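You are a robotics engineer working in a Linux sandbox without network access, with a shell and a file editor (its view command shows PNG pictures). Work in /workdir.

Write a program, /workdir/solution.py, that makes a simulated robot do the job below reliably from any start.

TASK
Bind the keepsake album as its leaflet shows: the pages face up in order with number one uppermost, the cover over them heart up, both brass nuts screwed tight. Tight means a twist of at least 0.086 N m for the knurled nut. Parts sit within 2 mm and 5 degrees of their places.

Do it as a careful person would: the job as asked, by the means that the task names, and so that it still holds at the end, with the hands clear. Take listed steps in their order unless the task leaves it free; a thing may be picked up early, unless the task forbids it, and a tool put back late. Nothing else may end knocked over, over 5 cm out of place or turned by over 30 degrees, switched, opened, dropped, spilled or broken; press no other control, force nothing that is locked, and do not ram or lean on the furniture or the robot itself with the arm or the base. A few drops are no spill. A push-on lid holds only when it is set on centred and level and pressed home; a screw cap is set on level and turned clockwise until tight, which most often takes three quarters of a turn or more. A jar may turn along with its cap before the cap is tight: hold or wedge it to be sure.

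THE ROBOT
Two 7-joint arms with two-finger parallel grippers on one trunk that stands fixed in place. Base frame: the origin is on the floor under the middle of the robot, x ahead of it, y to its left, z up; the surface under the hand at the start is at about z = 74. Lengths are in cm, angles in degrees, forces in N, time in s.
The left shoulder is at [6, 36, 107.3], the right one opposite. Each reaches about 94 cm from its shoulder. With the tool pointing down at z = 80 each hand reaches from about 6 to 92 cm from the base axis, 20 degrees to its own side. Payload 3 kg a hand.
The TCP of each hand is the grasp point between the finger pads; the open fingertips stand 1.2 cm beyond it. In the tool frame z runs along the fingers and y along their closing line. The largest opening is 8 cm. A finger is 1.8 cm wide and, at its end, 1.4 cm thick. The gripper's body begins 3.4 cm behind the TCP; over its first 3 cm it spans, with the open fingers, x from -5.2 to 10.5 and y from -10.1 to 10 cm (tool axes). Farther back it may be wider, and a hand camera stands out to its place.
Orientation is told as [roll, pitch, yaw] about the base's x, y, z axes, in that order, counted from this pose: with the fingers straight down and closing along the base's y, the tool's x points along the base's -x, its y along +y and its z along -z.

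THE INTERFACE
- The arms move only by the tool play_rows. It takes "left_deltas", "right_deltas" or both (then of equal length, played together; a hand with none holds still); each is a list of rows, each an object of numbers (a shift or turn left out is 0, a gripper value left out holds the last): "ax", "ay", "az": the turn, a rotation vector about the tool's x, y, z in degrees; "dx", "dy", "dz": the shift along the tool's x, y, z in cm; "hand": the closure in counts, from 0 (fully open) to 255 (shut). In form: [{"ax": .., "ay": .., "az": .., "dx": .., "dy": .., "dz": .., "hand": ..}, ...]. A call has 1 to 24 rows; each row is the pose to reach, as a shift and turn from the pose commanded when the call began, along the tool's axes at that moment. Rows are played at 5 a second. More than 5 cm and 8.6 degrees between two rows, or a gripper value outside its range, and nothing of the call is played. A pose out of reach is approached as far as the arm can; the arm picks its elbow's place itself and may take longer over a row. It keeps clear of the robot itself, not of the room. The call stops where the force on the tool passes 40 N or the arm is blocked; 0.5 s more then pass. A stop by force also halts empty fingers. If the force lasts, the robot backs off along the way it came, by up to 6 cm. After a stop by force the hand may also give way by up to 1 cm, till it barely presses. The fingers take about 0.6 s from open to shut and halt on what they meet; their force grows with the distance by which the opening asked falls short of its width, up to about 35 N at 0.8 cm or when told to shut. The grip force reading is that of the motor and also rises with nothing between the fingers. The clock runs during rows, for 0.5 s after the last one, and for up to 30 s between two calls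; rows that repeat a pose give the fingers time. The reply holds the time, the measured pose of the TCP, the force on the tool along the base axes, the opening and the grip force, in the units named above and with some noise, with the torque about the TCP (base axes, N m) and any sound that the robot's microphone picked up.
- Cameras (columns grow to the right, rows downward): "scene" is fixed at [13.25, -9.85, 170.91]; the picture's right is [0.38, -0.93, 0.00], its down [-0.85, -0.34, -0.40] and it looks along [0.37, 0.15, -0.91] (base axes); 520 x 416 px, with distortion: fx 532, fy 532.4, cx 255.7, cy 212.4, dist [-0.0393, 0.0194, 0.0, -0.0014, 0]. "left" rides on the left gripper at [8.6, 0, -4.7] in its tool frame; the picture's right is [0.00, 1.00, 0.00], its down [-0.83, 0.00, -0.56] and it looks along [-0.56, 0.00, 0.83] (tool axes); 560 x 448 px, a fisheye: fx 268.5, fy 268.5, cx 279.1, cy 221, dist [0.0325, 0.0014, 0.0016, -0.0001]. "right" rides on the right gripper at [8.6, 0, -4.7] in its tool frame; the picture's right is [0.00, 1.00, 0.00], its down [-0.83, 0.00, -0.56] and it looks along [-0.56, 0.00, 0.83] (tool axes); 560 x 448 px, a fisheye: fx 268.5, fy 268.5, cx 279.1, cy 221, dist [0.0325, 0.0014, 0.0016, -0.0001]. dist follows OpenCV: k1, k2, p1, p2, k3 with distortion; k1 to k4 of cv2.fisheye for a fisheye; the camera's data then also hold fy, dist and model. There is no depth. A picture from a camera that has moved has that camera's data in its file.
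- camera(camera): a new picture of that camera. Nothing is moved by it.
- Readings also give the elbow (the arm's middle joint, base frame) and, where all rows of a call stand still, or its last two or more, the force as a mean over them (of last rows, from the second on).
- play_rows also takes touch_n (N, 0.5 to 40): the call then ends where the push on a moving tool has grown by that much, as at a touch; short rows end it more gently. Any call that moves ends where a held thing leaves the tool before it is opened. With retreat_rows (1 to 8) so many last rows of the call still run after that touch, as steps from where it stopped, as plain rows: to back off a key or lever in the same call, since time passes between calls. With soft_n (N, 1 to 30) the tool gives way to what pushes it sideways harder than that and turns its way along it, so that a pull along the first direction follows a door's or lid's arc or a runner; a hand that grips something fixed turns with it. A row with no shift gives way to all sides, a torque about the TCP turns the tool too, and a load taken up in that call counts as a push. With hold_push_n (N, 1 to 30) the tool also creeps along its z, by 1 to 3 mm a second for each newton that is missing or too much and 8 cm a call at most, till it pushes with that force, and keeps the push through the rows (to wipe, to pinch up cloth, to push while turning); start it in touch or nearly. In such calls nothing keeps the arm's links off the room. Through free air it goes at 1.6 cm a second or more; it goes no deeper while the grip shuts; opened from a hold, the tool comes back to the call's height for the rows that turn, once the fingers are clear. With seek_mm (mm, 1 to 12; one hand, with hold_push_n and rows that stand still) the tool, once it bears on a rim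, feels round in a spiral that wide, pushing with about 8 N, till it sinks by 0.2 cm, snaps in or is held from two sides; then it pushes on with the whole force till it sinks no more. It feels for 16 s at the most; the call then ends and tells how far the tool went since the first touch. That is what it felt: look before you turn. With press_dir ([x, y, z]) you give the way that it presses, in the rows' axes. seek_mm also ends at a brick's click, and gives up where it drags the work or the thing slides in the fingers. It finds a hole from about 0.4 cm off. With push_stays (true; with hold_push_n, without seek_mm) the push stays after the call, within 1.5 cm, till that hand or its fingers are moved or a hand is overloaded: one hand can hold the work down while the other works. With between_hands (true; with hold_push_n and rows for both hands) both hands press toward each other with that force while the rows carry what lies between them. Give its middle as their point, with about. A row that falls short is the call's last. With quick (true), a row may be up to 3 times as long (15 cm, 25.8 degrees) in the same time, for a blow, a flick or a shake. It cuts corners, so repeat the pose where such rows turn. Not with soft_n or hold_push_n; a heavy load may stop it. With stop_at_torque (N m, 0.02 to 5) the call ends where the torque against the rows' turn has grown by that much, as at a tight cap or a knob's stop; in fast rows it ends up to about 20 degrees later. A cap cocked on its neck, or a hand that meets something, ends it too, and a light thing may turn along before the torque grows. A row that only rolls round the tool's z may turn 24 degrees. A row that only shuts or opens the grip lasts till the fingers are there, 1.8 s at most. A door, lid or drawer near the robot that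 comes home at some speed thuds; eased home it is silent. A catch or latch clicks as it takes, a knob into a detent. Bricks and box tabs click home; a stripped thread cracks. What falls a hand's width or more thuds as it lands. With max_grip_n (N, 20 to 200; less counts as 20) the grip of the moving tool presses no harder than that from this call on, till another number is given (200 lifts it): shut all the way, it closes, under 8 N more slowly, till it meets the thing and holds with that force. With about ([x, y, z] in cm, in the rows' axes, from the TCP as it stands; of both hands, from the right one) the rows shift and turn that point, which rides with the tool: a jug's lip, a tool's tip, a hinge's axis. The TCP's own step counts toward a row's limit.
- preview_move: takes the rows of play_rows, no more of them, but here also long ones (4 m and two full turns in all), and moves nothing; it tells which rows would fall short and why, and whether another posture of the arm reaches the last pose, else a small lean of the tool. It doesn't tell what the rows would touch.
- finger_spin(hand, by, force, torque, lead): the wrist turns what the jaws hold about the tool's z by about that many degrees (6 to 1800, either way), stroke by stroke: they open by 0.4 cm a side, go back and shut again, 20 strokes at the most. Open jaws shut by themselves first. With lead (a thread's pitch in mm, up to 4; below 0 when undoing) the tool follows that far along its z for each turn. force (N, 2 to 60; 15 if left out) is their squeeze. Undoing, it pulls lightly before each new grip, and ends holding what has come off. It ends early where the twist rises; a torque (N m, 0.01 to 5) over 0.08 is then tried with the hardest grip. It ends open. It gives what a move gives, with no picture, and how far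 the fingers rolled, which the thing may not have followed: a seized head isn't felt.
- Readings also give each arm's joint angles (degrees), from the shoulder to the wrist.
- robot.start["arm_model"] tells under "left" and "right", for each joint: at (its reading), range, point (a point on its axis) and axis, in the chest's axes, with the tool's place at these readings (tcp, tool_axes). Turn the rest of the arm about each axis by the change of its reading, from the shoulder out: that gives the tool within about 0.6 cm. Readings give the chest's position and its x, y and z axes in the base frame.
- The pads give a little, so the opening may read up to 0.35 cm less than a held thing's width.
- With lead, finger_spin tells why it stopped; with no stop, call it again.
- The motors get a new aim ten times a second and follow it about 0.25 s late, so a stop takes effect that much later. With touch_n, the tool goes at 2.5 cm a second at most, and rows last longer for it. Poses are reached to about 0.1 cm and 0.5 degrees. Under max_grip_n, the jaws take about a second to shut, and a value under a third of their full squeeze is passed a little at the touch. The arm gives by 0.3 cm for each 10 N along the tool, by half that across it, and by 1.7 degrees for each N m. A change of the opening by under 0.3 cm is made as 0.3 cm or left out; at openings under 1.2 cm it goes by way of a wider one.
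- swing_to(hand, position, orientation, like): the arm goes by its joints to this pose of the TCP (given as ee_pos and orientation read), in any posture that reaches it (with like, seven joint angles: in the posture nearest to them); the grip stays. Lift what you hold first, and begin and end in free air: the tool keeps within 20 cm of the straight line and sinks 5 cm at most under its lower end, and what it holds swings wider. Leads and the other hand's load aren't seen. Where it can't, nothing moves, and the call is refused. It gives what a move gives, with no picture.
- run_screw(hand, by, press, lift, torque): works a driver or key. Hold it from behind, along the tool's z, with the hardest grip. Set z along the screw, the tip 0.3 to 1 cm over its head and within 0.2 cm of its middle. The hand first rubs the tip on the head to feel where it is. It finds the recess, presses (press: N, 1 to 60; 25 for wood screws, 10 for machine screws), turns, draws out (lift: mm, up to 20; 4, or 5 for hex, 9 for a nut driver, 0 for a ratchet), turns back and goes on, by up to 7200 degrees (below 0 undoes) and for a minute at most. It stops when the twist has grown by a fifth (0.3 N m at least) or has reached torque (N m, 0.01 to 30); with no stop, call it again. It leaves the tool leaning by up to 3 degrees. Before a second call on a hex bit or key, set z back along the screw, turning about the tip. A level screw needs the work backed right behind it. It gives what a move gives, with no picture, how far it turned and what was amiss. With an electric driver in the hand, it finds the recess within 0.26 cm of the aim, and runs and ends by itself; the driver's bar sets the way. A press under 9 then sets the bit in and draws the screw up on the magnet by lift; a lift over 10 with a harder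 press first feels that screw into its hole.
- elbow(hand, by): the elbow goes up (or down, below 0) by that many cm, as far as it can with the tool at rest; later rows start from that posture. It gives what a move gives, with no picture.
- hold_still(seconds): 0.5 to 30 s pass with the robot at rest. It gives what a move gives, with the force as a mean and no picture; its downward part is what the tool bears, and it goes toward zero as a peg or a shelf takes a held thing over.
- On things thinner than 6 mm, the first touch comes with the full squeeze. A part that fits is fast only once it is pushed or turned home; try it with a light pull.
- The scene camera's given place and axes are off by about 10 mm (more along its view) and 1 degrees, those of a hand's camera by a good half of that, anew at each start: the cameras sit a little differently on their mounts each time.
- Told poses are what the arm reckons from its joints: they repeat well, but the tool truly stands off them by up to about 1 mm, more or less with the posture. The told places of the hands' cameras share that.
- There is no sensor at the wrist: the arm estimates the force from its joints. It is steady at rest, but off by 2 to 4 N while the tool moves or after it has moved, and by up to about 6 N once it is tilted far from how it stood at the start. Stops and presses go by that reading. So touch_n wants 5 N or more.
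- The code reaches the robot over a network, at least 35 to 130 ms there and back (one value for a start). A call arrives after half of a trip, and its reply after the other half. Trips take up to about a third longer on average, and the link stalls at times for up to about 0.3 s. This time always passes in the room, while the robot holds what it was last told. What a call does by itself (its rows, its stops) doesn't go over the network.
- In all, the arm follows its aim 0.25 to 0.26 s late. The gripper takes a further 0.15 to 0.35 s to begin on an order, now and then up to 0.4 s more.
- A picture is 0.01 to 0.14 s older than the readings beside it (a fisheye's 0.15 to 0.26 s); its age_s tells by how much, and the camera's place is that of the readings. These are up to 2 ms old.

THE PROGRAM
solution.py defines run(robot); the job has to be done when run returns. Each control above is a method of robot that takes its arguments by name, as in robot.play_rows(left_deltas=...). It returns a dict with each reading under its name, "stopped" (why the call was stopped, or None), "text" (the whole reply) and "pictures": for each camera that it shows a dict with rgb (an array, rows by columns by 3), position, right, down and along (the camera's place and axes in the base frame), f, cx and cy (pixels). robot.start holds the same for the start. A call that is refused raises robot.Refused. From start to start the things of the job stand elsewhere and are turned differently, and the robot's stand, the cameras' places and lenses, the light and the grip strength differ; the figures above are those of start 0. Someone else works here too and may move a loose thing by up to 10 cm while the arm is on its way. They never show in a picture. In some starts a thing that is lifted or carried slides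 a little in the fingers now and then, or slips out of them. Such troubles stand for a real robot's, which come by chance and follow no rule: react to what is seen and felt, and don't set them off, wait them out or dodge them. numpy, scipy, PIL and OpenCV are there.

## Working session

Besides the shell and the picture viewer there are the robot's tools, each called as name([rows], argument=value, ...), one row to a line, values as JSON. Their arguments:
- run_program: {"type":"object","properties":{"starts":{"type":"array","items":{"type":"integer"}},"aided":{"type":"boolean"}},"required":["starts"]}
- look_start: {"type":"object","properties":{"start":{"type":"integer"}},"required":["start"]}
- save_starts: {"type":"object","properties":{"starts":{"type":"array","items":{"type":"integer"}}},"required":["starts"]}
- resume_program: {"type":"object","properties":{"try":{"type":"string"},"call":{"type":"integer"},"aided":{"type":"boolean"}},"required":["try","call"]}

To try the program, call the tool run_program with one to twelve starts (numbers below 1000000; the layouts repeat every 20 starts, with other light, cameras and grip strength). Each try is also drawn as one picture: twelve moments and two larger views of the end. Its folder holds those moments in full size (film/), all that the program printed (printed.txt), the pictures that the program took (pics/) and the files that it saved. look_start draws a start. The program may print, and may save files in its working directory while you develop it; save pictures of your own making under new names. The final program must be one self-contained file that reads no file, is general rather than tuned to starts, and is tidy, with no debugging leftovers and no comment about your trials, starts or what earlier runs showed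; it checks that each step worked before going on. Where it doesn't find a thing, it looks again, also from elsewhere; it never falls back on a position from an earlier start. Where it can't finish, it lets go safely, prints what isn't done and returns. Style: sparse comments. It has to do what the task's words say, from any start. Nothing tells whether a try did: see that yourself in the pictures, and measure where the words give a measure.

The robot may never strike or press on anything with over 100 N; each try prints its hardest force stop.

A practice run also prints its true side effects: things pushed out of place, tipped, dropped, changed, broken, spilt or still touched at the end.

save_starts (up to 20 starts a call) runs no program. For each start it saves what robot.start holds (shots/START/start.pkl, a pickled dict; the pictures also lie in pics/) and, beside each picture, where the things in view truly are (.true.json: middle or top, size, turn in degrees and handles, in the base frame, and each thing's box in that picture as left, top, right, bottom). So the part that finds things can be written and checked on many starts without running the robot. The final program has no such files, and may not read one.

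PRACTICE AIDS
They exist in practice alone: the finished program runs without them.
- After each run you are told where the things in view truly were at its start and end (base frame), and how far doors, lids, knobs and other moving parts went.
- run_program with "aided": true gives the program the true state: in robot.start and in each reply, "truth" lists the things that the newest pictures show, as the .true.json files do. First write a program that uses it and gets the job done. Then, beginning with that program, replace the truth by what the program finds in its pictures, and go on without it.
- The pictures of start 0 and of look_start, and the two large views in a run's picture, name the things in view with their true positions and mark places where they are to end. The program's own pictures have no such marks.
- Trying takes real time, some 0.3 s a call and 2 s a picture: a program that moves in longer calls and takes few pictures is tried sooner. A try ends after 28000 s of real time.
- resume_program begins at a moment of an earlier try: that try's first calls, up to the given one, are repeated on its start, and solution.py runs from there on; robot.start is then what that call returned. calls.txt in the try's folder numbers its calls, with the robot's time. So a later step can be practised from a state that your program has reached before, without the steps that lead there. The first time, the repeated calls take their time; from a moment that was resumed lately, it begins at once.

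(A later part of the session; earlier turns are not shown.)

```bash
cd /workdir; cat src/d_job.py
```

```text
# ---------------------------------------------------------------- the job

def over(sheet_pose, x, height):
    """The tool over a sheet, closing across it, with the camera toward the holes."""
    return sheet_pose @ Pose(FLIP, np.array([x, 0.0, height]))


def levelled(pose):
    return level_pose(*pose.p, heading(pose.R[:, 0]))


def with_axis(pose, z):
    z = unit(z)
    x = unit(np.cross([0, 1, 0] if abs(z[1]) < 0.7 else [1, 0, 0], z))
    return Pose(np.stack([x, np.cross(z, x), z], -1), pose.p)


def lies(nut):
    return 45 < nut.tilt < 135


def middle_height(nut):
    return NUT_R if lies(nut) else NUT_HEIGHT / 2


def finger_drop(pitch):
    """How far the fingertips hang under the TCP."""
    return TIP * np.cos(np.radians(pitch)) + 0.9 * abs(np.sin(np.radians(pitch)))


def crowding(chart, blocked, tool, inner, opening):
    """How much of the ground that the fingers sweep in closing is taken."""
    x, y = np.meshgrid(np.linspace(-1.1, 1.1, 12), np.linspace(inner, opening / 2 + 1.6, 14))
    return sum(chart.read(blocked, tool(np.stack([x, s * y, np.full(x.shape, TIP)], -1))).mean() for s in (1, -1))


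def freest_grasp(chart, blocked, pose):
    """The crowding, the place along a sheet and the opening of the best grasp across it."""
    return min((crowding(chart, blocked, over(pose, x, 0), 3.3, opening) + 0.04 * x + (7.4 - opening) / 15, x, opening)
               for x, opening in product(range(6), (7.4, 6.4)))


class Job:
    def __init__(self, robot):
        readings = dict(robot.start)
        self.left, self.right = self.arms = [Arm(robot, side, readings) for side in HANDS]
        self.places, self.scores, self.homes = {}, {}, {}
        self.album, self.album_lost = None, False
        self.stack, self.tight, self.blocked_places = [], [], []
        self.spots, self.rejected, self.bad_grasps = [], [], []
        self.album_clear = True
        self.misses = 0

    @property
    def stack_height(self):
        return sum(sheet.thick for sheet in self.stack)

    @property
    def yaw(self):
        """The tool's yaw that has the camera toward the robot, square to the album."""
        return wrap(heading(self.album.R[:, 0]) % 180 - 90)

    @property
    def stray(self):
        """A level shift that is another after each miss, so that no look is repeated."""
        return turn(UP * 137 * self.misses)[:, 0] * (self.misses > 0)

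    def beside(self, depth, left):
        """A point by the album; depth counts toward the leaflet."""
        return self.album.p + turn(UP * self.yaw) @ [depth, left, 0]

    def depth(self, point):
        return (point - self.album.p) @ turn(UP * self.yaw)[:, 0]

    def on_album(self, points):
        return (np.abs(self.album.inverse()(points)[..., :2]) < [HALF_LENGTH + 0.3, HALF_WIDTH + 0.3]).all(-1)

    def free(self, arm):
        for other in self.arms:
            if other is not arm:
                other.park()
        return arm

    def use(self, arm):
        if not self.free(arm).calibrated:
            self.calibrate(arm)
            self.free(arm)
        return arm

    # ------------------------------------------------------------ looking round

    def overview(self, arm, point, height, yaw):
        arm.move(tool_pose(point, yaw).at_height(arm.mat + height))
        return arm.look()

    def note_sheets(self, view, sheets):
        chart = Chart((50, 0), np.array([27, 52]), TABLE_GUESS + 2, 3)
        for sheet in sheets:
            score, pose = search_sheet(sheet, view, chart, range(0, 360, 10))
            score -= 0.005 * np.linalg.norm((pose.p - view.camera.p)[:2])
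            on_leaflet = self.album and self.depth(pose.p) > 15
            if score > max(0.35, self.scores.get(sheet, 0)) and not on_leaflet:
                self.scores[sheet], self.places[sheet] = score, pose

    def survey(self):
        for arm in self.arms:
            arm.grip(8)
            view = self.overview(arm, [46, 28 * arm.sign, 0], 25, -90 * arm.sign)
            learn_cast(view, Chart((50, 0), np.array([25, 50]), arm.mat, 3))
            self.note_sheets(view, [*SHEETS, BACK])

    def look_for(self, sheet):
        """Looks over the whole table again, from other places, till the sheet shows plainly."""
        self.scores.pop(sheet, None)
        self.places.pop(sheet, None)
        for height in (24, 14, 19):
            self.misses += 1
            for arm, y, yaw in ((self.left, 0, 0), (self.left, 24, 0), (self.right, -26, 0), (self.left, 4, -90)):
                self.free(arm).grip(8)
                self.note_sheets(self.overview(arm, [48, y, 0] + 4 * self.stray, height, yaw), [sheet])
                if self.scores.get(sheet, 0) > 0.6:
                    break
            if sheet in self.places:
                return
        raise Trouble(f"{sheet.name} is nowhere to be seen")

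    def calibrate(self, arm):
        """Finds the true seat of the arm's camera from a loose page seen from all round."""
        for attempt in range(4):
            pages = [s for s in SHEETS[:4] if s in self.places and s not in self.stack]
            pages.sort(key=lambda s: np.linalg.norm(self.places[s].p[:2] - [48, 25 * arm.sign]))
            if not pages:
                self.look_for(SHEETS[3 - attempt])
                continue
            page = pages[attempt // 2 % len(pages)]
            near = self.places[page]
            half_turn = -180 if self.free(arm) is self.left else 90
            views = []
            for yaw, pitch, x, y, height in ((half_turn, 0, 3, 0, 10), (0, 0, 5, 6, 11), (0, 0, 5, -6, 11),
                                             (0, 30, 0, 0, 10), (0, -12, 3, 0, 11), (-90, 0, 5, 0, 11), (-90, 0, 0, 0, 4)):
                pose = tool_pose(near.p, yaw, pitch)
                if arm.move(pose.shifted(-pose.R @ [x, y, height])):
                    views.append(arm.look())
            if len(views) >= 5:
                found = find_sheet(page, views[-2], near, 10, np.arange(0, 360, 10))
                found = calibrate(page, found.pose, views)
                if found.share > 0.45:
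                    self.places[page] = found.pose
                    drop = PAGE_THICK + RISER * (found.pose.p[2] > arm.mat + PAGE_THICK + RISER / 2)
                    arm.mat, arm.calibrated = found.pose.p[2] - drop, True
                    return
            self.look_for(page)
        raise Trouble(f"the {arm.side} camera could not be calibrated")

    def find_album(self, arm):
        """Finds the back cover, or the top of the stack on it, and by the posts which way it points."""
        top = self.stack[-1] if self.stack else BACK
        for _ in range(3):
            if top not in self.places:
                self.look_for(top)
            near = self.places[top]
            self.use(arm).grip(8)
            arm.move(tool_pose(near.p + [5, 0, 10] + self.stray, 0))
            views = [arm.look()]
            found = find_sheet(top, views[0], near, 11, np.arange(0, 360, 6))
            if found.share > 0.4:
                arm.move(tool_pose(found.pose.p + [1, 3, 6] + self.stray, 0))
                views.append(arm.look())
                pose = fit(top, levelled(found.pose), views, (0.5, 0.5, 0.5, 0.3, 0.3, 2)).pose
                ways = [levelled(pose).nudged([0, 0, -self.stack_height, 0, 0, a]) for a in (0, 180)]
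                if self.album:
                    ways = [max(ways, key=lambda way: way.R[:, 0] @ self.album.R[:, 0])]
                best = max((fit(POSTS, way, views, (0.2, 0.2, 0.2, 0.01, 0.01, 1), (6, 4, 3, 2)) for way in ways),
                           key=lambda f: f.share)
                if best.share > 0.4 or self.album:
                    self.album, self.album_lost = best.pose if best.share > 0.4 else ways[0], False
                    self.reseat(arm, self.homes.setdefault(BACK, self.album))
                    self.places[top] = self.album.shifted(UP * self.stack_height)
                    return
            del self.places[top]
        raise Trouble("the posts could not be found")

    def measure_posts(self, arm, sides, views):
        spread = (0.3, 0.3, 0.15, 0.01, 0.01, 2 if len(sides) == 2 else 0.01)
        fits = []
        for x, y in ((0, 0), (0.4, 0), (-0.4, 0), (0, 0.4), (0, -0.4)):
            fits.append(fit(Posts(sides), self.album.nudged([x, y, 0, 0, 0, 0]), views, spread, (10, 6, 4, 2)))
            if fits[-1].share > 0.65:
                break
        best = max(fits, key=lambda f: f.share)
        self.album_lost = best.share < 0.5 or min(agreement(Posts([s]), best.pose, views) for s in sides) < 0.25
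        if self.album_lost:
            self.misses += 1
        else:
            self.album = best.pose.at_height(arm.mat + BACK_THICK)
        return not self.album_lost

    # ------------------------------------------------------------ the album as a whole

    def clasp(self, arm):
        """Closes the fingers on the sides of the whole stack, well away from the posts."""
        for x in (-3, -1):
            arm.grip(7.4)
            top = over(self.album, x, TIP + self.stack_height)
            if arm.move(top.shifted(UP * 2.5)) and arm.glide(top.shifted(UP * 0.4), step=1.5):
                if arm.lower(over(self.album, x, TIP - 0.25), 0.3) < 0.3:
                    arm.grip(0)
                    return True
                arm.rise(SWING_HEIGHT)
        return False

    def reseat(self, arm, holder):
        """Sets the album back between the corners that hold it, if it has left them."""
        ends = [[-HALF_LENGTH, 0, 0], [HALF_LENGTH, 0, 0]]
        if np.abs(self.album(ends) - holder(ends)).max() > 0.3 and self.clasp(arm):
            arm.home = holder @ self.album.inverse() @ arm.aim
            arm.put_back()
            arm.rise(SWING_HEIGHT)
            self.album = holder

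    def square(self, arm):
        """Evens the edges of the stack."""
        if self.clasp(arm) and arm.opening > 2 * HALF_WIDTH + 0.04:
            arm.grip(6.4)
            arm.grip(0, FULL_GRIP)
        if arm.opening > 2 * HALF_WIDTH + 0.15:
            print("The edges of the stack are not quite even.")
        arm.grip(7.4)

    # ------------------------------------------------------------ pages and cover

    def seat(self, sheet):
        return self.album.shifted(UP * (self.stack_height + sheet.thick))

    def is_seated(self, sheet, pose):
        off = self.seat(sheet).inverse() @ pose
        shift = np.abs(off([HOLE_X, 0, 0]) - [HOLE_X, 0, 0])
        return (shift < [0.25, 0.25, 0.35]).all() and off.tilt < 2.5 and abs(heading(off.R[:, 0])) < 3

    def locate_sheet(self, arm, sheet):
        """Measures the sheet's place from two near views. Gives the first of them, or None."""
        near = self.places[sheet]
        arm.grip(7.4)
        for _ in range(3):
            if not arm.move(over(levelled(near), -4, 9)):
                return None
            high = arm.look()
            found = fit(sheet, near, [high], (1, 1, 1, 3, 3, 5), (10, 8, 5, 3, 2))
            if found.share < 0.7:
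                found = max(found, find_sheet(sheet, high, near, 12, np.arange(0, 360, 6)), key=lambda f: f.share)
            if found.share < 0.4:
                return None
            near = self.places[sheet] = found.pose
            close = over(levelled(near), 0, 3.4)
            close = close.at_height(max(close.p[2], arm.mat + CARRY_HEIGHT - 0.5))
            if np.linalg.norm(high.tool.p - over(levelled(near), -4, 9).p) > 5 or not arm.move(close):
                continue
            low = arm.look()
            found = fit(sheet, near, [high, low], (0.5, 0.5, 0.5, 4, 4, 2))
            if agreement(sheet, found.pose, [low]) > 0.4:
                self.places[sheet] = found.pose
                return high
        return None

    def feel_face(self, arm, pose):
        """The pose of a level sheet, with its height taken by touch."""
        arm.grip(1.5)
        arm.glide(over(pose, 0, TIP + 0.6), step=1.5)
        touched = arm.lower(over(pose, 0, TIP - 0.7), 0.1) > 0
        felt = pose.at_height(arm.tool.p[2] - TIP) if touched else pose
        arm.glide(over(felt, 0, TIP + 2.8), step=1.5)
        return felt

    def topple_sheet(self, arm, pose):
        """Pushes a sheet that leans sideways off its prop, by the raised edge."""
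        flat, side = levelled(pose), np.sign(pose.R[2, 1])
        uphill = side * flat.R[:, 1]

        def cost(x):
            path = pose([x, side * HALF_WIDTH, 0]) + np.outer(np.arange(-4, 4), uphill)
            return abs(x) + 10 * sum(max(2 - self.post_distance(path, s).min(), 0) for s in SIDES)

        edge = pose([min(range(-5, 6), key=cost), side * HALF_WIDTH, 0])
        tool = over(flat, 0, 0)._replace(p=edge + 2.2 * uphill + UP * TIP)
        arm.grip(0)
        arm.move(tool.at_height(arm.aim.p[2]))
        if arm.lower(tool.at_height(TIP + min(arm.mat + RISER + 0.1, edge[2] - 0.4)), 0.25):
            arm.glide(arm.aim.shifted(UP * 0.12))
        arm.glide(arm.aim.shifted(-6 * uphill), step=0.3, touch_n=8)
        arm.rise(SWING_HEIGHT)

    def drag_sheet(self, arm, pose, chart, blocked):
        """Draws a sheet toward free mat under the shut fingertips. It follows them only part of the way."""
        flat = levelled(pose)
        x, y = np.meshgrid(np.linspace(-7.5, 7.5, 31), np.linspace(-5, 5, 21))
        room = flat(np.stack([x, y, 0 * x], -1))

        def cost(shift):
            crowded = 4 * chart.read(blocked, room + shift).mean() + freest_grasp(chart, blocked, flat.shifted(0.7 * shift))[0]
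            near_leaflet = max(self.depth(flat.p + shift) - max(self.depth(flat.p), 5.5), 0)
            return crowded + near_leaflet

        shift = min((length * turn(UP * a)[:, 0] for length, a in product((3.5, 2), range(0, 360, 30))), key=cost)
        tool = tool_pose(flat.p + UP * TIP, self.yaw)
        arm.grip(0)
        if arm.move(tool.shifted(UP * 3)) and arm.glide(tool.shifted(UP * 0.7), step=1.5) and arm.lower(tool.shifted(-UP), 0.1):
            arm.glide(arm.aim.shifted(shift), step=0.25, hold_push_n=8)
            arm.aim = arm.tool
        arm.rise(SWING_HEIGHT)

    def grasp_sheet(self, arm, sheet, propped, chart, blocked):
        """Takes the sheet by its long edges. Gives its pose in the tool's frame, or None."""
        pose, reach = self.places[sheet], sheet.thick
        if propped:
            # Only upright fingers get down to an edge that rests on the mat.
            pose = levelled(pose).at_height(arm.mat + sheet.thick)
        elif pose.tilt < 2.5:
            pose = levelled(pose)
            on_risers = abs(pose.p[2] - sheet.thick - RISER - arm.mat) < 0.2 and np.linalg.norm(pose.p - self.album.p) > 14
            # Elsewhere it may lie on another sheet, which the fingers must not catch.
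            pose, reach = (pose, reach + 0.25) if on_risers else (self.feel_face(arm, pose), reach - 0.09)
        _, x, opening = freest_grasp(chart, blocked, pose)
        arm.grip(opening)
        above = over(pose, x, TIP + 0.6)
< truncated lines 327-456 >
... in SIDES:
            top = NUT_HEIGHT if side in self.tight else POST_HEIGHT - self.stack_height
            view.leave_out(self.foot(side) + np.vstack([ring(self.post_radius(side) + 0.15, z) for z in (0, top + 0.15)]))
        return view

    def nut_spots(self, arm, view, on_album):
        """The places of brass patches that haven't been looked at yet, on the album or off it."""
        eye, spots = view.camera.p, []
        for low, _ in brass_blobs(self.without_posts(view), arm.mat + 0.7):
            high = low + (eye - low) * (BACK_THICK + self.stack_height) / (eye[2] - low[2])
            over_album = self.on_album(high)
            place = high if over_album else low
            new = all(np.linalg.norm(place - spot) > 1.6 for spot in self.rejected)
            if over_album == on_album and new and -30 < self.depth(place) < 16 and abs(place[1] - self.album.p[1]) < 46:
                spots.append(place)
        return spots

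    def next_spot(self):
        """Where a loose nut seems to be. One that has fallen on the album is in the way, so it comes first."""
        if not self.album_clear:
            arm = self.use(self.left)
            arm.grip(8)
            fallen = self.nut_spots(arm, self.overview(arm, self.beside(6, 3) + self.stray, 12, self.yaw), True)
            if fallen:
                return fallen[0]
            self.album_clear = True
        for arm, depth, left, yaw in ((self.left, -13, -2, 0), (self.right, -4, -22, 90), (self.left, -4, 22, -90),
                                      (self.left, 0, 0, 0), (self.right, -10, -26, 0), (self.left, -10, 24, 0)):
            if not self.spots:
                self.use(arm).grip(8)
                view = self.overview(arm, self.beside(depth, left) + 2 * self.stray, 21, self.yaw + yaw)
                self.spots = self.nut_spots(arm, view, False)
        if self.spots:
            return self.spots.pop(0)
        self.rejected.clear()
        self.misses += 1
        return None

    def nut_views(self, arm, spot, places):
        """Views of a spot that lies at these places in the tool's frame, with the hand kept off the leaflet."""
        views = []
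        yaws = (0, 40, -40, 80, -80) if self.depth(spot) < 3 else (0,)
        for place in places:
            for pitch, yaw in product((0, 20, -15), yaws):
                pose = tool_pose(spot + self.stray, self.yaw + yaw, pitch)
                pose = pose.shifted(-pose.R @ place)
                excess = max(self.depth(pose.p) - max(self.depth(spot), 11), 0)
                pose = pose.shifted(-excess * turn(UP * self.yaw)[:, 0])
                pose = pose.at_height(max(pose.p[2], arm.mat + CARRY_HEIGHT))
                if arm.reaches(pose) and arm.move(pose):
                    views.append(self.without_posts(arm.look()))
                    break
        return views

    def support(self, arm, nut):
        """The height of what the nut rests on."""
        z = nut.p[2] - middle_height(nut)
        known = min((arm.mat, arm.mat - MAT_THICK, self.album.p[2] + self.stack_height), key=lambda k: abs(k - z))
        return known if abs(known - z) < 0.35 else z

    def plan_grasp(self, arm, nut, view):
        """The freest grasp with the nut's axis square to the closing line, as the tool's pose and an opening."""
        ground = self.support(arm, nut)
        middle = nut.at_height(ground + middle_height(nut)).p
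        chart = Chart(middle, 5, max(ground, arm.mat) + 0.2, 12)
        colour, seen = chart.lay(view)
        if ground == arm.mat:
            inland = (np.abs(self.depth(chart.points) + 3.5) < 14.5) & (np.abs(chart.points[..., 1] - self.album.p[1]) < 35)
            blocked = off_mat(colour) & inland | (is_brass(colour) > 0.5)
        else:
            blocked = ~off_mat(colour) if ground < arm.mat else is_brass(colour) > 0.5
        hidden = np.linalg.norm(np.cross(chart.points - view.camera.p, unit(middle - view.camera.p)), axis=-1) < 1.2
        blocked &= seen & ~hidden
        for side in SIDES:
            blocked |= self.post_distance(chart.points, side) < self.post_radius(side) + 0.3
        if lies(nut):
            closed = heading(nut.R[:, 2]) + 180
            yaws = [(closed, 0.0), (closed + 180, 1.5)]
        else:
            yaws = [(self.yaw - arm.sign * a, abs(a) / 400) for a in range(-45, 135, 15)]
        pitches = [(-20, 0.0), (0, 0.5)] if nut.tilt > 135 else [(0, 0.0), (-20, 2.0)]

        def placed(yaw, pitch, x, opening):
            tool = tool_pose(middle, yaw, pitch)
            along = (ground + 0.22 + finger_drop(pitch) - middle[2]) / np.cos(np.radians(pitch))
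            tool = tool.shifted(-tool.R @ [x, 0, along])
            failed = sum(np.linalg.norm(bad.p - tool.p) < 0.6 and angle_between(bad.R[:, 0], tool.R[:, 0]) < 17
                         for bad in self.bad_grasps)
            cost = 6 * crowding(chart, blocked, tool, NUT_R, opening) + abs(x) + (3.2 - opening) / 7 + 1.5 * failed
            return cost, tool, opening

        options = []
        for (yaw, yaw_cost), (pitch, pitch_cost) in product(yaws, pitches + [(20, 2.0)]):
            a = np.radians(yaw - self.yaw)
            extent = max(2.3 * abs(np.cos(a)) + 10 * abs(np.sin(a)), -10.5 * np.cos(a)) + 6 * (pitch > 0)
            near_leaflet = max(self.depth(middle) + extent - 16.5, 0)
            cost, *grasp = min((placed(yaw, pitch, x, opening) for x in (0, 0.25, -0.25, 0.5, -0.5) for opening in (3.2, 2.5)),
                               key=lambda option: option[0])
            options.append((cost + yaw_cost + pitch_cost + near_leaflet, *grasp))
        options.sort(key=lambda option: option[0])
        return next((o[1:] for o in options if arm.reaches(o[1], o[1].at_height(arm.mat + CARRY_HEIGHT))), None)

    def pick_nut(self, arm, spot):
        """Takes the nut at a spot. Gives its pose in the tool's frame, z toward the closed end, or None."""
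        arm.grip(3.2)
        views = self.nut_views(arm, spot, ((7.5, 0, 7), (1, 4 * arm.sign, 4.5)))
        nut = measure_nut(views, spot) if views else None
        if nut is None:
            self.rejected.append(spot)
            return None
        if any(self.post_distance(nut.p, side) < 0.5 for side in SIDES):
            return None
        for _ in range(2):
            nut = with_axis(nut, closed_end(nut, views))
            plan = self.plan_grasp(arm, nut, views[0])
            if plan is None:
                return None
            tool, opening = plan
            if not arm.move(tool.at_height(max(tool.p[2] + 2.8, arm.mat + CARRY_HEIGHT - 0.5))):
                return None
            views.append(self.without_posts(arm.look()))
            still_there = any(np.linalg.norm(place - nut.p) < 1.2 for place, _ in brass_blobs(views[-1], nut.p[2]))
            again = measure_nut(views, nut.p) or nut
            if not still_there or np.linalg.norm(again.p - nut.p) > 0.6:
                return None
            again = with_axis(again, closed_end(again, views))
            nut, same = again, angle_between(again.R[:, 2], nut.R[:, 2]) < 30
            if same:
                break
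        plan = self.plan_grasp(arm, nut, views[0])
        if plan is not None and angle_between(plan[0].R[:, 1], tool.R[:, 1]) < 20:
            tool, opening = plan
        nut = nut.at_height(self.support(arm, nut) + middle_height(nut))
        arm.grip(opening)
        arm.glide(tool.at_height(arm.aim.p[2]), tool.shifted(UP * 1.8), step=1.5)
        if arm.lower(tool, 0.25) < 0.3:
            if arm.take(2 * NUT_R):
                held = arm.tool.inverse() @ nut
                return with_axis(Pose(held.R, held.p * [1, 0, 1]), held.R[:, 2] * [1, 0, 1])
            arm.grip(opening)
        arm.rise(CARRY_HEIGHT)
        self.bad_grasps.append(tool)
        self.spots.insert(0, nut.p)
        return None

    def stage_nut(self, arm, held):
        """Sets the held nut on the free mat before the album, tipped toward standing. False if it is lost."""
        needed = wrap(heading([-held.R[2, 2], held.R[0, 2]]) - 45) + 45
        upright = abs(needed) < 30
        pitch = needed if upright else 55 * (needed > 0)
        places = [self.beside(depth, left) for left in (0, -6, 6, -12, 11) for depth in (-13.5, -11.5)]
        places = [p for p in places if all(np.linalg.norm((p - s)[:2]) > 6.5 for s in self.spots)]
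        yaws = (0, -45 * arm.sign) if upright else (-90 * arm.sign, 90 * arm.sign)
        for place, yaw in product(places, yaws):
            tool = tool_pose(place, self.yaw + yaw, pitch)
            lowest = min((tool @ held)(Nut.cloud)[:, 2].min() - tool.p[2], -finger_drop(pitch))
            tool = tool.at_height(arm.mat - lowest + 0.06)
            if arm.reaches(tool, tool.at_height(arm.mat + SWING_HEIGHT)):
                break
        else:
            raise Trouble("there is no room to set a nut down")
        arrived = arm.carry(tool, CARRY_HEIGHT) and arm.glide(tool.shifted(UP * 0.9), step=1.5)
        lost = arm.empty
        if arrived and not lost:
            arm.lower(tool)
            self.spots.insert(0, (tool @ held).p)
            arm.grip(3.4)
        arm.put_back()
        arm.rise(SWING_HEIGHT)
        return not lost

    def over_post(self, side, depth, height):
        """The upright tool, counted from the tip of a post."""
        tip = self.album([HOLE_X, side * HOLE_Y, POST_HEIGHT])
        return tool_pose(tip + turn(UP * self.yaw) @ [depth, 0, height], self.yaw)

    def start_nut(self, arm, held, side):
        """Sets the held nut onto a post. False leaves it in the fingers, if it is still there."""
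        if not arm.carry(self.over_post(side, 6.5, 3.2), CARRY_HEIGHT) or not arm.holds(2 * NUT_R):
            return False
        views = [arm.look()]
        arm.glide(self.over_post(side, 2.8, 2.3), step=1.5)
        views.append(arm.look())
        if not self.measure_posts(arm, [side], views) or not arm.holds(2 * NUT_R):
            return False
        seen = fit(NUT, views[1].tool @ held, views[1:], (0.1, 0.1, 0.05, 2, 2, 0.01), (8, 5, 3, 2))
        now = views[1].tool.inverse() @ seen.pose
        if seen.share < 0.4 or np.linalg.norm(now.p - held.p) > 0.15 or np.hypot(*now.p[:2]) > 0.2:
            return False

        def mouth_at(height):
            tool = self.over_post(side, 0, height)
            return tool.shifted(-tool.R @ (now.p + UP * NUT_HEIGHT / 2))

        if not arm.glide(mouth_at(0.7), mouth_at(0.25), step=1.0):
            return False
        return arm.lower(mouth_at(-0.35), 0.1) < 0.6 and arm.holds(2 * NUT_R)

    def nut_gap(self, arm, side):
        """How far the nut on a post stands over the cover, or None if there is none on it."""
        foot = self.foot(side)
        arm.grip(3.2)
        arm.glide(arm.aim.shifted(UP * 2), step=1.5)
        views = self.nut_views(arm, foot, ((6, 0, 5), (0, 0, 4)))
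        fits = [fit(NUT_TOP, Pose(np.eye(3), foot + UP * (NUT_HEIGHT / 2 + gap)), views, (0.2, 0.2, 0.3, 2, 2, 0.01))
                for gap in (0, 0.4)]
        best = max(fits, key=lambda f: f.share)
        off = best.pose.p - foot
        return off[2] - NUT_HEIGHT / 2 if best.share > 0.45 and np.hypot(*off[:2]) < 0.35 else None

    def straddle(self, arm, side, gap):
        """Brings the open fingers round a nut that sits on a post."""
        height = self.stack_height + gap + 0.25 + TIP - POST_HEIGHT
        arm.grip(3.2, FULL_GRIP)
        arm.move(self.over_post(side, 0, height + 2))
        arm.lower(self.over_post(side, 0, height), 0.25)

    def screw(self, arm, side):
        """Turns the nut down till it is tight on the cover. A nut that won't go down is taken off again."""
        for _ in range(3):
            twisted = any(arm.spin(1080, SEAT_TORQUE) for _ in range(3))
            twisted = arm.spin(40, FINAL_TORQUE) or twisted
            gap = self.nut_gap(arm, side)
            if gap is None:
                return False
            if gap < 0.3 and twisted:
                return True
            self.straddle(arm, side, gap)
        if gap < 0.3:
            print("The fingers slip on a nut that is down on the cover; its twist could not be measured.")
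            return True
        arm.spin(-1800, FINAL_TORQUE)
        if arm.take(2 * NUT_R):
            self.stage_nut(arm, Pose(FLIP, UP * 0.8))
        return False

    def refind_nut(self, arm, side):
        """Straddles a nut that has come to sit on the post without the fingers."""
        gap = self.nut_gap(arm, side)
        if gap is not None:
            self.straddle(arm, side, gap)
        return gap is not None

    def bring_nut(self, sides):
        """One attempt to get a nut onto a free post. Gives that post, with the left fingers round the nut, or None."""
        spot = self.next_spot()
        if spot is None:
            return None
        for side in sides:
            if self.post_distance(spot, side) < 0.8 and self.refind_nut(self.use(self.left), side):
                return side
        upright = tool_pose(spot, self.yaw)
        able = [a for a in self.arms if a.reaches(upright.shifted(UP * 0.7), upright.shifted(UP * CARRY_HEIGHT))]
        arm = self.use(able[0] if able else min(self.arms, key=lambda a: np.linalg.norm(spot - a.shoulder)))
        held = self.pick_nut(arm, spot)
        if held is None:
            self.misses += 1
            return None
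        ready = arm is self.left and angle_between(held.R[:, 2], -UP) < 5 and abs(held.p[0]) < 0.15
        if ready and self.start_nut(arm, held, sides[0]):
            return sides[0]
        if not self.stage_nut(arm, held):
            print("The fingers have lost a nut; looking for it.")
        return None

    def fasten(self):
        """Screws one more nut tight."""
        sides = sorted(set(SIDES) - set(self.tight), key=lambda side: self.depth(self.foot(side)))
        for _ in range(16):
            if self.album_lost:
                self.find_album(self.left)
            side = self.bring_nut(sides)
            if side and self.screw(self.left, side):
                self.tight.append(side)
                return
            self.album_clear = False
        raise Trouble("a nut could not be screwed on")

    def do(self):
        self.survey()
        self.find_album(self.right)
        for sheet in SHEETS:
            self.bind(sheet)
            self.stack.append(sheet)
        while len(self.tight) < 2:
            self.fasten()
        self.square(self.use(self.left))

    def undone(self):
        missing = [f"{sheet.name} is not on the posts" for sheet in SHEETS if sheet not in self.stack]
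        return missing + [f"{2 - len(self.tight)} of the nuts not tight"] * (len(self.tight) < 2)


def run(robot):
    job = Job(robot)
    try:
        job.do()
        print("The album is bound.")
    except Exception as trouble:
        print(f"Stopped: {trouble}. Not done: {'; '.join(job.undone()) or 'evening the stack'}.")
    for arm in job.arms:
        arm.put_back()
        arm.park()
```

```bash
cd /workdir; sed -n 322,460p src/d_job.py
```

```text
            # Elsewhere it may lie on another sheet, which the fingers must not catch.
            pose, reach = (pose, reach + 0.25) if on_risers else (self.feel_face(arm, pose), reach - 0.09)
        _, x, opening = freest_grasp(chart, blocked, pose)
        arm.grip(opening)
        above = over(pose, x, TIP + 0.6)
        arrived = arm.glide(above.at_height(max(above.p[2], arm.aim.p[2])), above, step=0.5, touch_n=15)
        short = arm.lower(over(pose, x, TIP - reach)) if arrived else reach
        if short < reach - 0.12:
            if short:
                arm.glide(arm.aim.shifted(UP * 0.03))
            if arm.take(2 * HALF_WIDTH):
                held = Pose(FLIP, (arm.tool.inverse() @ pose).p * [1, 0, 1])
                arm.home = self.homes.setdefault(sheet, pose) @ held.inverse()
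                return held
            arm.grip(opening)
        arm.rise(CARRY_HEIGHT + 1)
        return None

    def pick_sheet(self, arm, sheet, view):
        """Grasps the sheet, or else brings it into a better place for the next attempt."""
        pose = self.places[sheet]
        chart = Chart(pose.p, 14, pose.p[2], 8)
        colour, seen = chart.lay(view)
        own = (np.abs(pose.inverse()(chart.points)[..., :2]) < [HALF_LENGTH + 0.3, HALF_WIDTH + 0.3]).all(-1)
        blocked = off_mat(colour) & seen & ~own | self.on_album(chart.points)
        lean = abs(pose.R[2, 1])
        propped = lean > 0.17 and pose.p[2] - HALF_WIDTH * lean < arm.mat + 1
        hopeless = propped and (lean > 0.35 or freest_grasp(chart, blocked, levelled(pose))[0] > 0.45)
        held = None if hopeless else self.grasp_sheet(arm, sheet, propped, chart, blocked)
        if held is None:
            moved = min((np.linalg.norm(place - pose.p) for place in self.blocked_places), default=np.inf)
            self.blocked_places.append(pose.p)
            if propped and (moved > 0.5 or lean > 0.35):
                self.topple_sheet(arm, pose)
            elif moved < 5 and not self.on_album(pose.p):
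                self.drag_sheet(arm, pose, chart, blocked)
        return held

    def held_sheet(self, sheet, held, view):
        """The sheet's pose in the fingers now; it may have slid or tipped since it was last seen."""
        spread = (0.5, 0.2, 0.2, 1.5, 5, 2)
        best = fit(sheet, view.tool @ held, [view], spread, (10, 8, 5, 3, 2))
        if best.share < 0.75:
            starts = [view.tool @ held.nudged([x, 0, 0, 0, tip, 0]) for x in (0, -0.7, 0.7) for tip in (0, -7, 7)]
            best = max([best, *(fit(sheet, s, [view], spread, (12, 8, 5, 3, 2)) for s in starts)], key=lambda f: f.share)
        return view.tool.inverse() @ best.pose if best.share > 0.5 else None

    def thread_sheet(self, arm, sheet, held):
        """Lowers the held sheet over both posts and lets it go on the stack."""
        def tool_at(underside, back=0.0):
            return self.album.nudged([-back, 0, underside + sheet.thick, 0, 0, 0]) @ held.inverse()

        holes = [[HOLE_X, HOLE_Y, 0], [HOLE_X, -HOLE_Y, 0]]
        # It comes in along the album's line, where a sheet that falls cannot end up aslant against a post.
        ahead = self.album.inverse()(arm.aim.p)[0]
        arm.carry(tool_at(POST_HEIGHT + 1.0, -np.clip(ahead, -15, 15)), CARRY_HEIGHT)
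        if not arm.carry(tool_at(POST_HEIGHT + 1.0, 2.6), CARRY_HEIGHT):
            return False
        for _ in range(5):
            lookout = tool_at(POST_HEIGHT + 0.8, 2.6).shifted(0.7 * self.album_lost * self.stray)
            if not arm.glide(lookout, step=1.5) or not arm.holds(2 * HALF_WIDTH):
                return False
            view = arm.look()
            held = self.held_sheet(sheet, held, view)
            if held is None or angle_between(held.R[:, 2], -UP) > 12:
                return False
            if not self.measure_posts(arm, SIDES, [view]):
                continue
            fingers = max(TIP - held.p[2] - sheet.thick, 0)
            last = self.stack_height + fingers + 0.06
            if not arm.glide(tool_at(POST_HEIGHT + 0.8), tool_at(POST_HEIGHT + 0.25), step=1.0):
                continue
            short = arm.lower(tool_at(max(POST_HEIGHT - 0.55, last)))
            if not arm.holds(2 * HALF_WIDTH):
                return False
            view = arm.look()
            now = self.held_sheet(sheet, held, view)
            if now is not None:
                here = (self.album.inverse() @ view.tool @ now)(holes)
                held = now
                sunk = here[:, 2].max() < POST_HEIGHT + sheet.thick - 0.25
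                if short < 0.25 and sunk and np.abs(here - holes)[:, :2].max() < 0.2:
                    if last < POST_HEIGHT - 0.55:
                        arm.lower(arm.aim.shifted(UP * (last - POST_HEIGHT + 0.55)), 0.25)
                    arm.grip(6.8)
                    return True
            arm.rise(CARRY_HEIGHT)
        return False

    def bind(self, sheet):
        for _ in range(12):
            if sheet not in self.places:
                self.look_for(sheet)
            home = self.homes.get(sheet, self.places[sheet])
            arm = self.use(self.right if home.p[1] < self.album.p[1] else self.left)
            if self.album_lost:
                self.find_album(arm)
            view = self.locate_sheet(arm, sheet)
            if view is None or not sheet.face_up(self.places[sheet], view):
                del self.places[sheet]
                continue
            if self.is_seated(sheet, self.places[sheet]):
                return
            held = self.pick_sheet(arm, sheet, view)
            if held is None:
                continue
            if self.thread_sheet(arm, sheet, held):
                seat = self.places[sheet] = self.seat(sheet)
                arm.glide(arm.aim.shifted(UP * 3), over(seat, -2, 6), step=1.5)
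                found = fit(sheet, seat, [arm.look()], (0.3, 0.3, 0.3, 3, 3, 3))
                if found.share > 0.5 and self.is_seated(sheet, found.pose):
                    return
            elif arm.holds(2 * HALF_WIDTH):
                arm.put_back()
                self.places[sheet] = self.homes[sheet]
            else:
                print(f"The fingers have lost {sheet.name}; looking for it.")
                self.places[sheet] = levelled(arm.tool @ held).at_height(arm.mat + RISER)
        raise Trouble(f"{sheet.name} could not be put on the posts face up")

    # ------------------------------------------------------------ nuts

    def foot(self, side):
        """Where a post comes out of the stack."""
        return self.album([HOLE_X, side * HOLE_Y, self.stack_height])

    def post_distance(self, points, side):
        return np.linalg.norm((points - self.foot(side))[..., :2], axis=-1)

    def post_radius(self, side):
        return NUT_R if side in self.tight else POST_R

    def without_posts(self, view):
        """The view with the posts, and the tight nuts on them, left out of its brass patches."""
        for side in SIDES:
            top = NUT_HEIGHT if side in self.tight else POST_HEIGHT - self.stack_height
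            view.leave_out(self.foot(side) + np.vstack([ring(self.post_radius(side) + 0.15, z) for z in (0, top + 0.15)]))
        return view
```

```bash
cd /workdir; cat dev/mk.sh dev/trace.py dev/tr.sh dev/off.py dev/chaos7.py dev/chaos6.py; head -20 dev/patch4.py; ls runs | tail -40
```

```text
#!/bin/bash
cd /workdir; cat src/*.py $@ dev/trace.py dev/wrap.py > solution.py; python3 -m py_compile solution.py; date


# ---- dev trace
def _fmt(x):
    if isinstance(x, Fit): return 'Fit(%s %.2f)' % (_fmt(x.pose), x.share)
    if isinstance(x, Pose): return '<%s r%s>' % (x.p, np.round(rotvec(x.R), 1) if x.R[2,2] > -0.5 else 'f'+str(np.round(rotvec(x.R@FLIP), 1)))
    if isinstance(x, Arm): return x.side
    if isinstance(x, Sheet): return x.name
    if isinstance(x, (View, Job, Chart, Posts, Nut, Mount)): return type(x).__name__[0]
    if isinstance(x, np.ndarray) and x.ndim > 1: return 'A'
    if isinstance(x, (list, tuple)): return '[' + ' '.join(_fmt(a) for a in x) + ']'
    if isinstance(x, (float, np.floating)): return '%.2f' % x
    return str(x)
_depth = [0]
def _truth(names):
    return ' '.join('%s%s y%s t%s' % (t['name'][-5:], t['centre'], t['yaw'], t['tilt']) for t in REC.last.get('truth', []) if any(n in t['name'] for n in names))
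def _trace(owner, name, enter=False, truth=False):
    f = owner[name] if isinstance(owner, dict) else getattr(owner, name)
    def g(*a, **k):
        pad = ' ' * _depth[0]
        if enter: print('%s[%d t%.0f] > %s %s' % (pad, REC.n, REC.last['t'], name, _fmt([x for x in a if not isinstance(x, Job)])))
        _depth[0] += 1
        try: r = f(*a, **k)
        finally: _depth[0] -= 1
        names = [x.name.replace('the ', '') for x in a if isinstance(x, Sheet)] or ['nut']
        print('%s[%d] %s -> %s %s' % (pad, REC.n, name, _fmt(r), _truth(names) if truth else ''))
        return r
    if isinstance(owner, dict): owner[name] = g
    else: setattr(owner, name, g)
for _n in ('bind', 'fasten', 'calibrate', 'find_album', 'look_for', 'pick_nut', 'stage_nut', 'start_nut', 'screw', 'square', 'straddle', 'clasp', 'feel_face', 'reseat', 'drag_sheet', 'topple_sheet', 'grasp_sheet'): _trace(Job, _n, True, _n != 'calibrate')
for _n in ('locate_sheet', 'pick_sheet', 'held_sheet', 'thread_sheet', 'is_seated', 'nut_gap'): _trace(Job, _n, False, True)
for _n in ('measure_posts', 'next_spot', 'plan_grasp'): _trace(Job, _n)
for _n in ('calibrate', 'measure_nut', 'closed_end'): _trace(globals(), _n)
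_trace(Arm, 'lower'); _trace(Arm, 'put_back'); _trace(Arm, 'spin', True, True)
_fit = fit
FITS = []
def fit(shape, start, views, *a, **k):
    r = _fit(shape, start, views, *a, **k)
    import sys
    who = sys._getframe(1).f_code.co_name
    if who in ('measure_posts', 'find_album', 'bind', 'start_nut', 'nut_gap', 'held_sheet'): print(' ' * _depth[0], ' fit', who, _fmt(r))
    return r
_look = Arm.look
def _lk(s):
    v = _look(s); REC.log[-1][3]['mount'] = (s.mount.seat.R, s.mount.seat.p, s.mount.offset.copy(), s.mount.cast.copy()); return v
Arm.look = _lk

_do = Job.do
def _d(s):
    try: _do(s)
    except Trouble: raise
    except Exception:
        import traceback; traceback.print_exc(); print(traceback.format_exc()); raise
Job.do = _d
_sq = Job.square
def _s(s, arm):
    print('BEFORE', _truth(['page', 'cover', 'nut'])); _sq(s, arm); s.overview(arm, s.beside(2, 0), 10, 0); print('AFTER', _truth(['page', 'cover', 'nut']))
Job.square = _s
#!/bin/bash
# tr.sh RUN FROMCALL TOCALL
awk -v a=$2 -v b=$3 '{ if (match($0,/\[[0-9]+[] ]/) && RSTART<8) n=substr($0,RSTART+1,RLENGTH-2)+0; if (n>=a && n<=b) print }' runs/$1/trace.txt | grep -v 'changed by as much\|closed_end\|plan_grasp\|lower -> 0.00\|fingers rolled' | sed 's/  */ /g; s/d nut/N/g' | cut -c1-${4:-170}
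import sys,pickle,time
sys.path.insert(0,'/workdir/dev')
import glob
exec(''.join(open(f).read() for f in sorted(glob.glob('/workdir/src/*.py'))))
from mont import mont
np.set_printoptions(precision=2,suppress=True,linewidth=200)
class FakeRobot:
    def __init__(s,n): s.start=pickle.load(open(f'/workdir/shots/{n}/start.pkl','rb'))
def mk(l,m):
    return View(l[2],m,l[3][l[1]+'_width'])
SEAT=Pose(Rotation.from_matrix(np.array([[0,1,0],[-0.8272,0,-0.5619],[-0.5619,0,0.8272]]).T).as_matrix(),np.array([8.55,0,-4.78]))
def draw(shape,pose,v,k=2,crop=None):
    im=cv2.resize(np.uint8(255*(v.rgb/255)**0.75),None,fx=k,fy=k,interpolation=cv2.INTER_CUBIC)
    e=find_edges(shape,pose,v,2)
    if e is not None:
        p,uv,n,w=e; q=v.project(pose(p))
        for a,b,c in zip(q,uv,w):
            cv2.circle(im,tuple(np.int32(np.round((a+.5)*k-.5))),1,(0,255,255) if c>0.3 and np.linalg.norm(a-b)<1 else (255,0,0),-1)
    else: q=v.project(pose.p[None])
    if crop: im=cv2.getRectSubPix(im,(crop[0]*k,crop[1]*k),tuple(map(float,(q.min(0)+q.max(0))/2*k)))
    return im
def load(run):
    L=pickle.load(open(f'/workdir/runs/{run}/log.pkl','rb')); V={}
    for l in L:
        R,p,o,c=l[3]['mount']; m=Mount(Pose(R,p)); m.offset=o; m.cast=c; V[l[0]]=mk(l,m); V[l[0]].rd=l[3]
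    return V


# ---- dev chaos: lets go of each sheet once over the gaps between the rows of risers
import random as _rnd
_C = {'rng': None, 'done': []}
_thread0 = Job.thread_sheet
def _thread(job, arm, sheet, held):
    if _C['rng'] is None: _C['rng'] = _rnd.Random(float(arm.robot.start['pictures']['left']['rgb'].mean()) + SALT)
    r = _C['rng']
    if sheet in _C['done']:
        return _thread0(job, arm, sheet, held)
    _C['done'].append(sheet)
    here = job.album.inverse()(arm.aim.p); f = r.uniform(0.3, 0.85)
    x, y = here[0] + f * (np.clip(here[0], -15, 15) - here[0]), here[1] * (1 - f)
    if abs(here[1]) < 4: y += r.choice((-2.5, 2.5))
    arm.carry(job.album.nudged([x, y, 3.6, 0, 0, 0]) @ held.inverse(), CARRY_HEIGHT)
    arm.grip(arm.opening + 1.4); arm.call('hold_still', seconds=0.5)
    print('  CHAOS drop at', round(x, 1), round(y, 1))
    return False
Job.thread_sheet = _thread
def _nofasten(s): s.tight = [1, -1]
Job.fasten = _nofasten
SALT = 0


# ---- dev chaos: lets go of each sheet once at a random point of its real way, to practise recovery
import random as _rnd
_C = {'rng': None, 'job': None, 'done': [], 'left': None}
_play0 = Arm.play
def _play(s, poses, **o):
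    if _C['rng'] is None: _C['rng'] = _rnd.Random(float(s.robot.start['pictures']['left']['rgb'].mean()) + SALT)
    r, job = _C['rng'], _C['job']
    if s.home is not None and s.opening > 4 and len(job.stack) not in _C['done'] and len(job.stack) < 5:
        if _C['left'] is None: _C['left'] = r.uniform(1, 33)
        last = s.aim.p
        for k, p in enumerate(poses):
            _C['left'] -= np.linalg.norm(p.p - last); last = p.p
            if _C['left'] < 0:
                _C['done'].append(len(job.stack)); _C['left'] = None
                _play0(s, poses[:k + 1], **o)
                s.grip(s.opening + 1.4); s.call('hold_still', seconds=0.5)
                print('  CHAOS drop at', job.album.inverse()(p.p))
                return False
    return _play0(s, poses, **o)
Arm.play = _play
_init0 = Job.__init__
def _init(s, robot):
    _init0(s, robot); _C['job'] = s
Job.__init__ = _init
def _nofasten(s): s.tight = [1, -1]
Job.fasten = _nofasten
SALT = 0
def sub(path, old, new):
    s = open(path).read()
    assert s.count(old) == 1, (path, s.count(old), old)
    open(path, 'w').write(s.replace(old, new))
B, C, D = 'src/b_vision.py', 'src/c_arm.py', 'src/d_job.py'

sub(B, '''        self.light = logs.mean(-1)
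''', '''        self.light = logs.mean(-1)
        self.left_out = np.zeros(self.light.shape, np.uint8)
''')
sub(B, '''    def sample(self, image, uv):''', '''    def leave_out(self, cloud):
        if self.sees(cloud).any():
            cv2.fillConvexPoly(self.left_out, cv2.convexHull(np.int32(np.round(self.project(cloud)))), 1)

    def sample(self, image, uv):''')
sub(B, '''    mask = cv2.morphologyEx(np.uint8(view.brass > 0.4), cv2.MORPH_CLOSE, np.ones((3, 3)))
''', '''    mask = cv2.morphologyEx(np.uint8(view.brass * (1 - view.left_out) > 0.4), cv2.MORPH_CLOSE, np.ones((3, 3)))
''')

sub(C, '''        """Straight up, till the TCP is at least that far over the mat."""
019_start250
019_start252
019_start254
019_start259
020_start243
020_start245
020_start250
020_start252
020_start254
020_start259
021_start247
021_start248
021_start249
021_start251
021_start252
021_start253
021_start254
021_start259
022_start260
022_start261
022_start262
022_start263
022_start264
022_start265
022_start266
022_start267
022_start269
022_start274
022_start277
022_start278
023_start268
023_start270
023_start271
023_start272
023_start273
023_start274
023_start275
023_start276
023_start279
023_start280
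```

```bash
cd /workdir; dev/tr.sh 023_start270 0 60 200 | head -70; echo ......; dev/tr.sh 023_start270 100 140 220; ls runs/023_start270; cat dev/wrap.py
```

```text
[8 t11] > find_album [right]
 [9 t16] > calibrate [right]
 [30] calibrate -> Fit(<[ 52.69 -25.59 76.16] r[-0.2 -0.2 89.8]> 0.96) 
 [30] calibrate -> None 
 fit find_album Fit(<[55.12 -0.6 75.34] r[-0.2 -0.3 90. ]> 0.85)
 [38 t47] > reseat [right <[55.19 -0.6 75.3 ] r[ 0. 0. 89.9]>]
 [38] reseat -> None N[40.5, 3.2, 75.5] y-115.0 t0 N[38.5, -27.1, 75.5] y-23.0 t0
[38] find_album -> None N[40.5, 3.2, 75.5] y-115.0 t0 N[38.5, -27.1, 75.5] y-23.0 t0
[38 t47] > bind [page four]
 [46] locate_sheet -> V four[62.7, -25.6, 76.1] y-90.0 t0
 [46] is_seated -> False four[62.7, -25.6, 76.1] y-90.0 t0
 [46 t56] > grasp_sheet [right page four False C A]
 [50] grasp_sheet -> <[-0.01 -0. 0.64] rf[0. 0. 0.]> four[62.7, -25.6, 76.1] y-90.0 t2
 [50] pick_sheet -> <[-0.01 -0. 0.64] rf[0. 0. 0.]> four[62.7, -25.6, 76.1] y-90.0 t2
 CHAOS drop at -17.1 -1.6
 [54] thread_sheet -> False four[56.9, -17.6, 76.0] y-90.0 t19
The fingers have lost page four; looking for it.
......
 [101] locate_sheet -> V four[62.6, -25.7, 76.1] y-91.0 t0
 [101] is_seated -> False four[62.6, -25.7, 76.1] y-91.0 t0
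 [101 t135] > grasp_sheet [right page four False C A]
 [105] grasp_sheet -> <[ 0.19 -0. 0.68] rf[0. 0. 0.]> four[62.6, -25.7, 76.1] y-91.0 t2
 [105] pick_sheet -> <[ 0.19 -0. 0.68] rf[0. 0. 0.]> four[62.6, -25.7, 76.1] y-91.0 t2
 fit held_sheet Fit(<[55.34 -3.31 78.84] r[-1.3 -1.4 89.8]> 0.94)
 [111] held_sheet -> <[ 0.24 -0. 0.61] rf[-1.3 -0.3 -0.4]> four[55.3, -3.4, 78.7] y-90.0 t2
 fit measure_posts Fit(<[55.22 -0.58 75.16] r[-0. 0. 89.9]> 0.68)
 [111] measure_posts -> True 
 fit held_sheet Fit(<[55.39 -0.76 77.56] r[ 2.3 -5. 89.5]> 0.93)
 [115] held_sheet -> <[ 0.24 -0.01 0.59] rf[-2.4 4. -0.4]> four[55.4, -0.8, 77.4] y-90.0 t5
 fit held_sheet Fit(<[55.41 -3.39 78.82] r[-0.1 -0.2 89.6]> 0.95)
 [119] held_sheet -> <[ 0.23 -0. 0.6 ] rf[-2.4 4. -0.3]> four[55.4, -3.4, 78.7] y-90.0 t0
 fit measure_posts Fit(<[55.21 -0.6 75.18] r[-0. 0. 89.8]> 0.67)
 [119] measure_posts -> True 
 fit held_sheet Fit(<[55.45 -0.77 77.53] r[ 2.6 -5.1 89.4]> 0.92)
 [123] held_sheet -> <[ 0.23 -0. 0.59] rf[-3.4 8.4 -0.2]> four[55.5, -0.8, 77.4] y-90.0 t5
 fit held_sheet Fit(<[55.35 -3.38 78.77] r[-0.4 -0.2 89.4]> 0.89)
 [127] held_sheet -> <[ 0.22 -0.01 0.59] rf[-3.5 8.3 -0.2]> four[55.4, -3.4, 78.7] y-90.0 t0
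 fit measure_posts Fit(<[55.18 -0.57 75.21] r[-0. 0. 89.6]> 0.72)
 [127] measure_posts -> True 
 fit held_sheet Fit(<[55.4 -0.71 77.52] r[ 2.6 -4.9 89.2]> 0.86)
 [131] held_sheet -> <[ 0.22 -0.01 0.59] rf[-4.6 13. -0.1]> four[55.4, -0.8, 77.4] y-91.0 t5
 fit held_sheet Fit(<[55.34 -3.34 78.88] r[-0.4 -0.6 89.2]> 0.87)
 [135] held_sheet -> <[ 0.21 -0.01 0.59] rf[-4.6 12.9 -0.1]> four[55.3, -3.4, 78.8] y-91.0 t1
 [135] thread_sheet -> False four[55.3, -3.4, 78.8] y-91.0 t1
 [140] put_back -> None 
calls.txt
film
film.png
log.pkl
pics
printed.txt
solution.py
trace.txt


# ---- dev wrapper
import pickle as _pk, time as _tm
class _Rec:
    def __init__(s, r):
        s._r = r; s.start = r.start; s.Refused = r.Refused; s.log = []; s.last = dict(r.start); s.n = 0
    def __getattr__(s, name):
        f = getattr(s._r, name)
        def g(**k):
            s.n += 1
            try: o = f(**k)
            except s.Refused as e:
                print('  REFUSED', name, e); raise
            if name != 'preview_move':
                s.last.update({a: b for a, b in o.items() if a != 'pictures'})
                if o.get('stopped'): print('  [%d] STOP' % s.n, name, o['stopped'][:150])
                if 'out of reach' in o['text']: print('  [%d] SHORT' % s.n, [l for l in o['text'].split('\n') if 'out of reach' in l][0][:250])
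                if name == 'finger_spin': print('   ', [l for l in o['text'].split('\n') if l.startswith(('fingers', 'strokes', 'sound', 'heard'))])
                snd = [l for l in o['text'].split('\n') if any(w in l for w in ('thud', 'crack', 'click', 'sound'))]
                if snd: print('  [%d] SOUND' % s.n, snd)
            if name == 'camera':
                c = k['camera']; s.log.append((s.n, c, o['pictures'][c], dict(s.last)))
            return o
        return g
_run = run
def run(robot):
    global REC
    np.set_printoptions(precision=2, suppress=True, linewidth=200)
    REC = _Rec(robot)
    import sys, io, re
    real, sys.stdout = sys.stdout, io.StringIO()
    try: _run(REC)
    finally:
        text, sys.stdout = sys.stdout.getvalue(), real
        open('trace.txt', 'w').write(text)
        _pk.dump(REC.log, open('log.pkl', 'wb'))
        keys = 'REFUSED|SHORT|SOUND|passed its limit|blocked|screw -> False|Stopped|Error|could not|slip'
        for l in [l for l in text.split('\n') if re.search(keys, l) and 'stage_nut -> ' not in l][:4]: print(re.sub(' +', ' ', l).replace('play_rows stopped in row', '')[:64])
```

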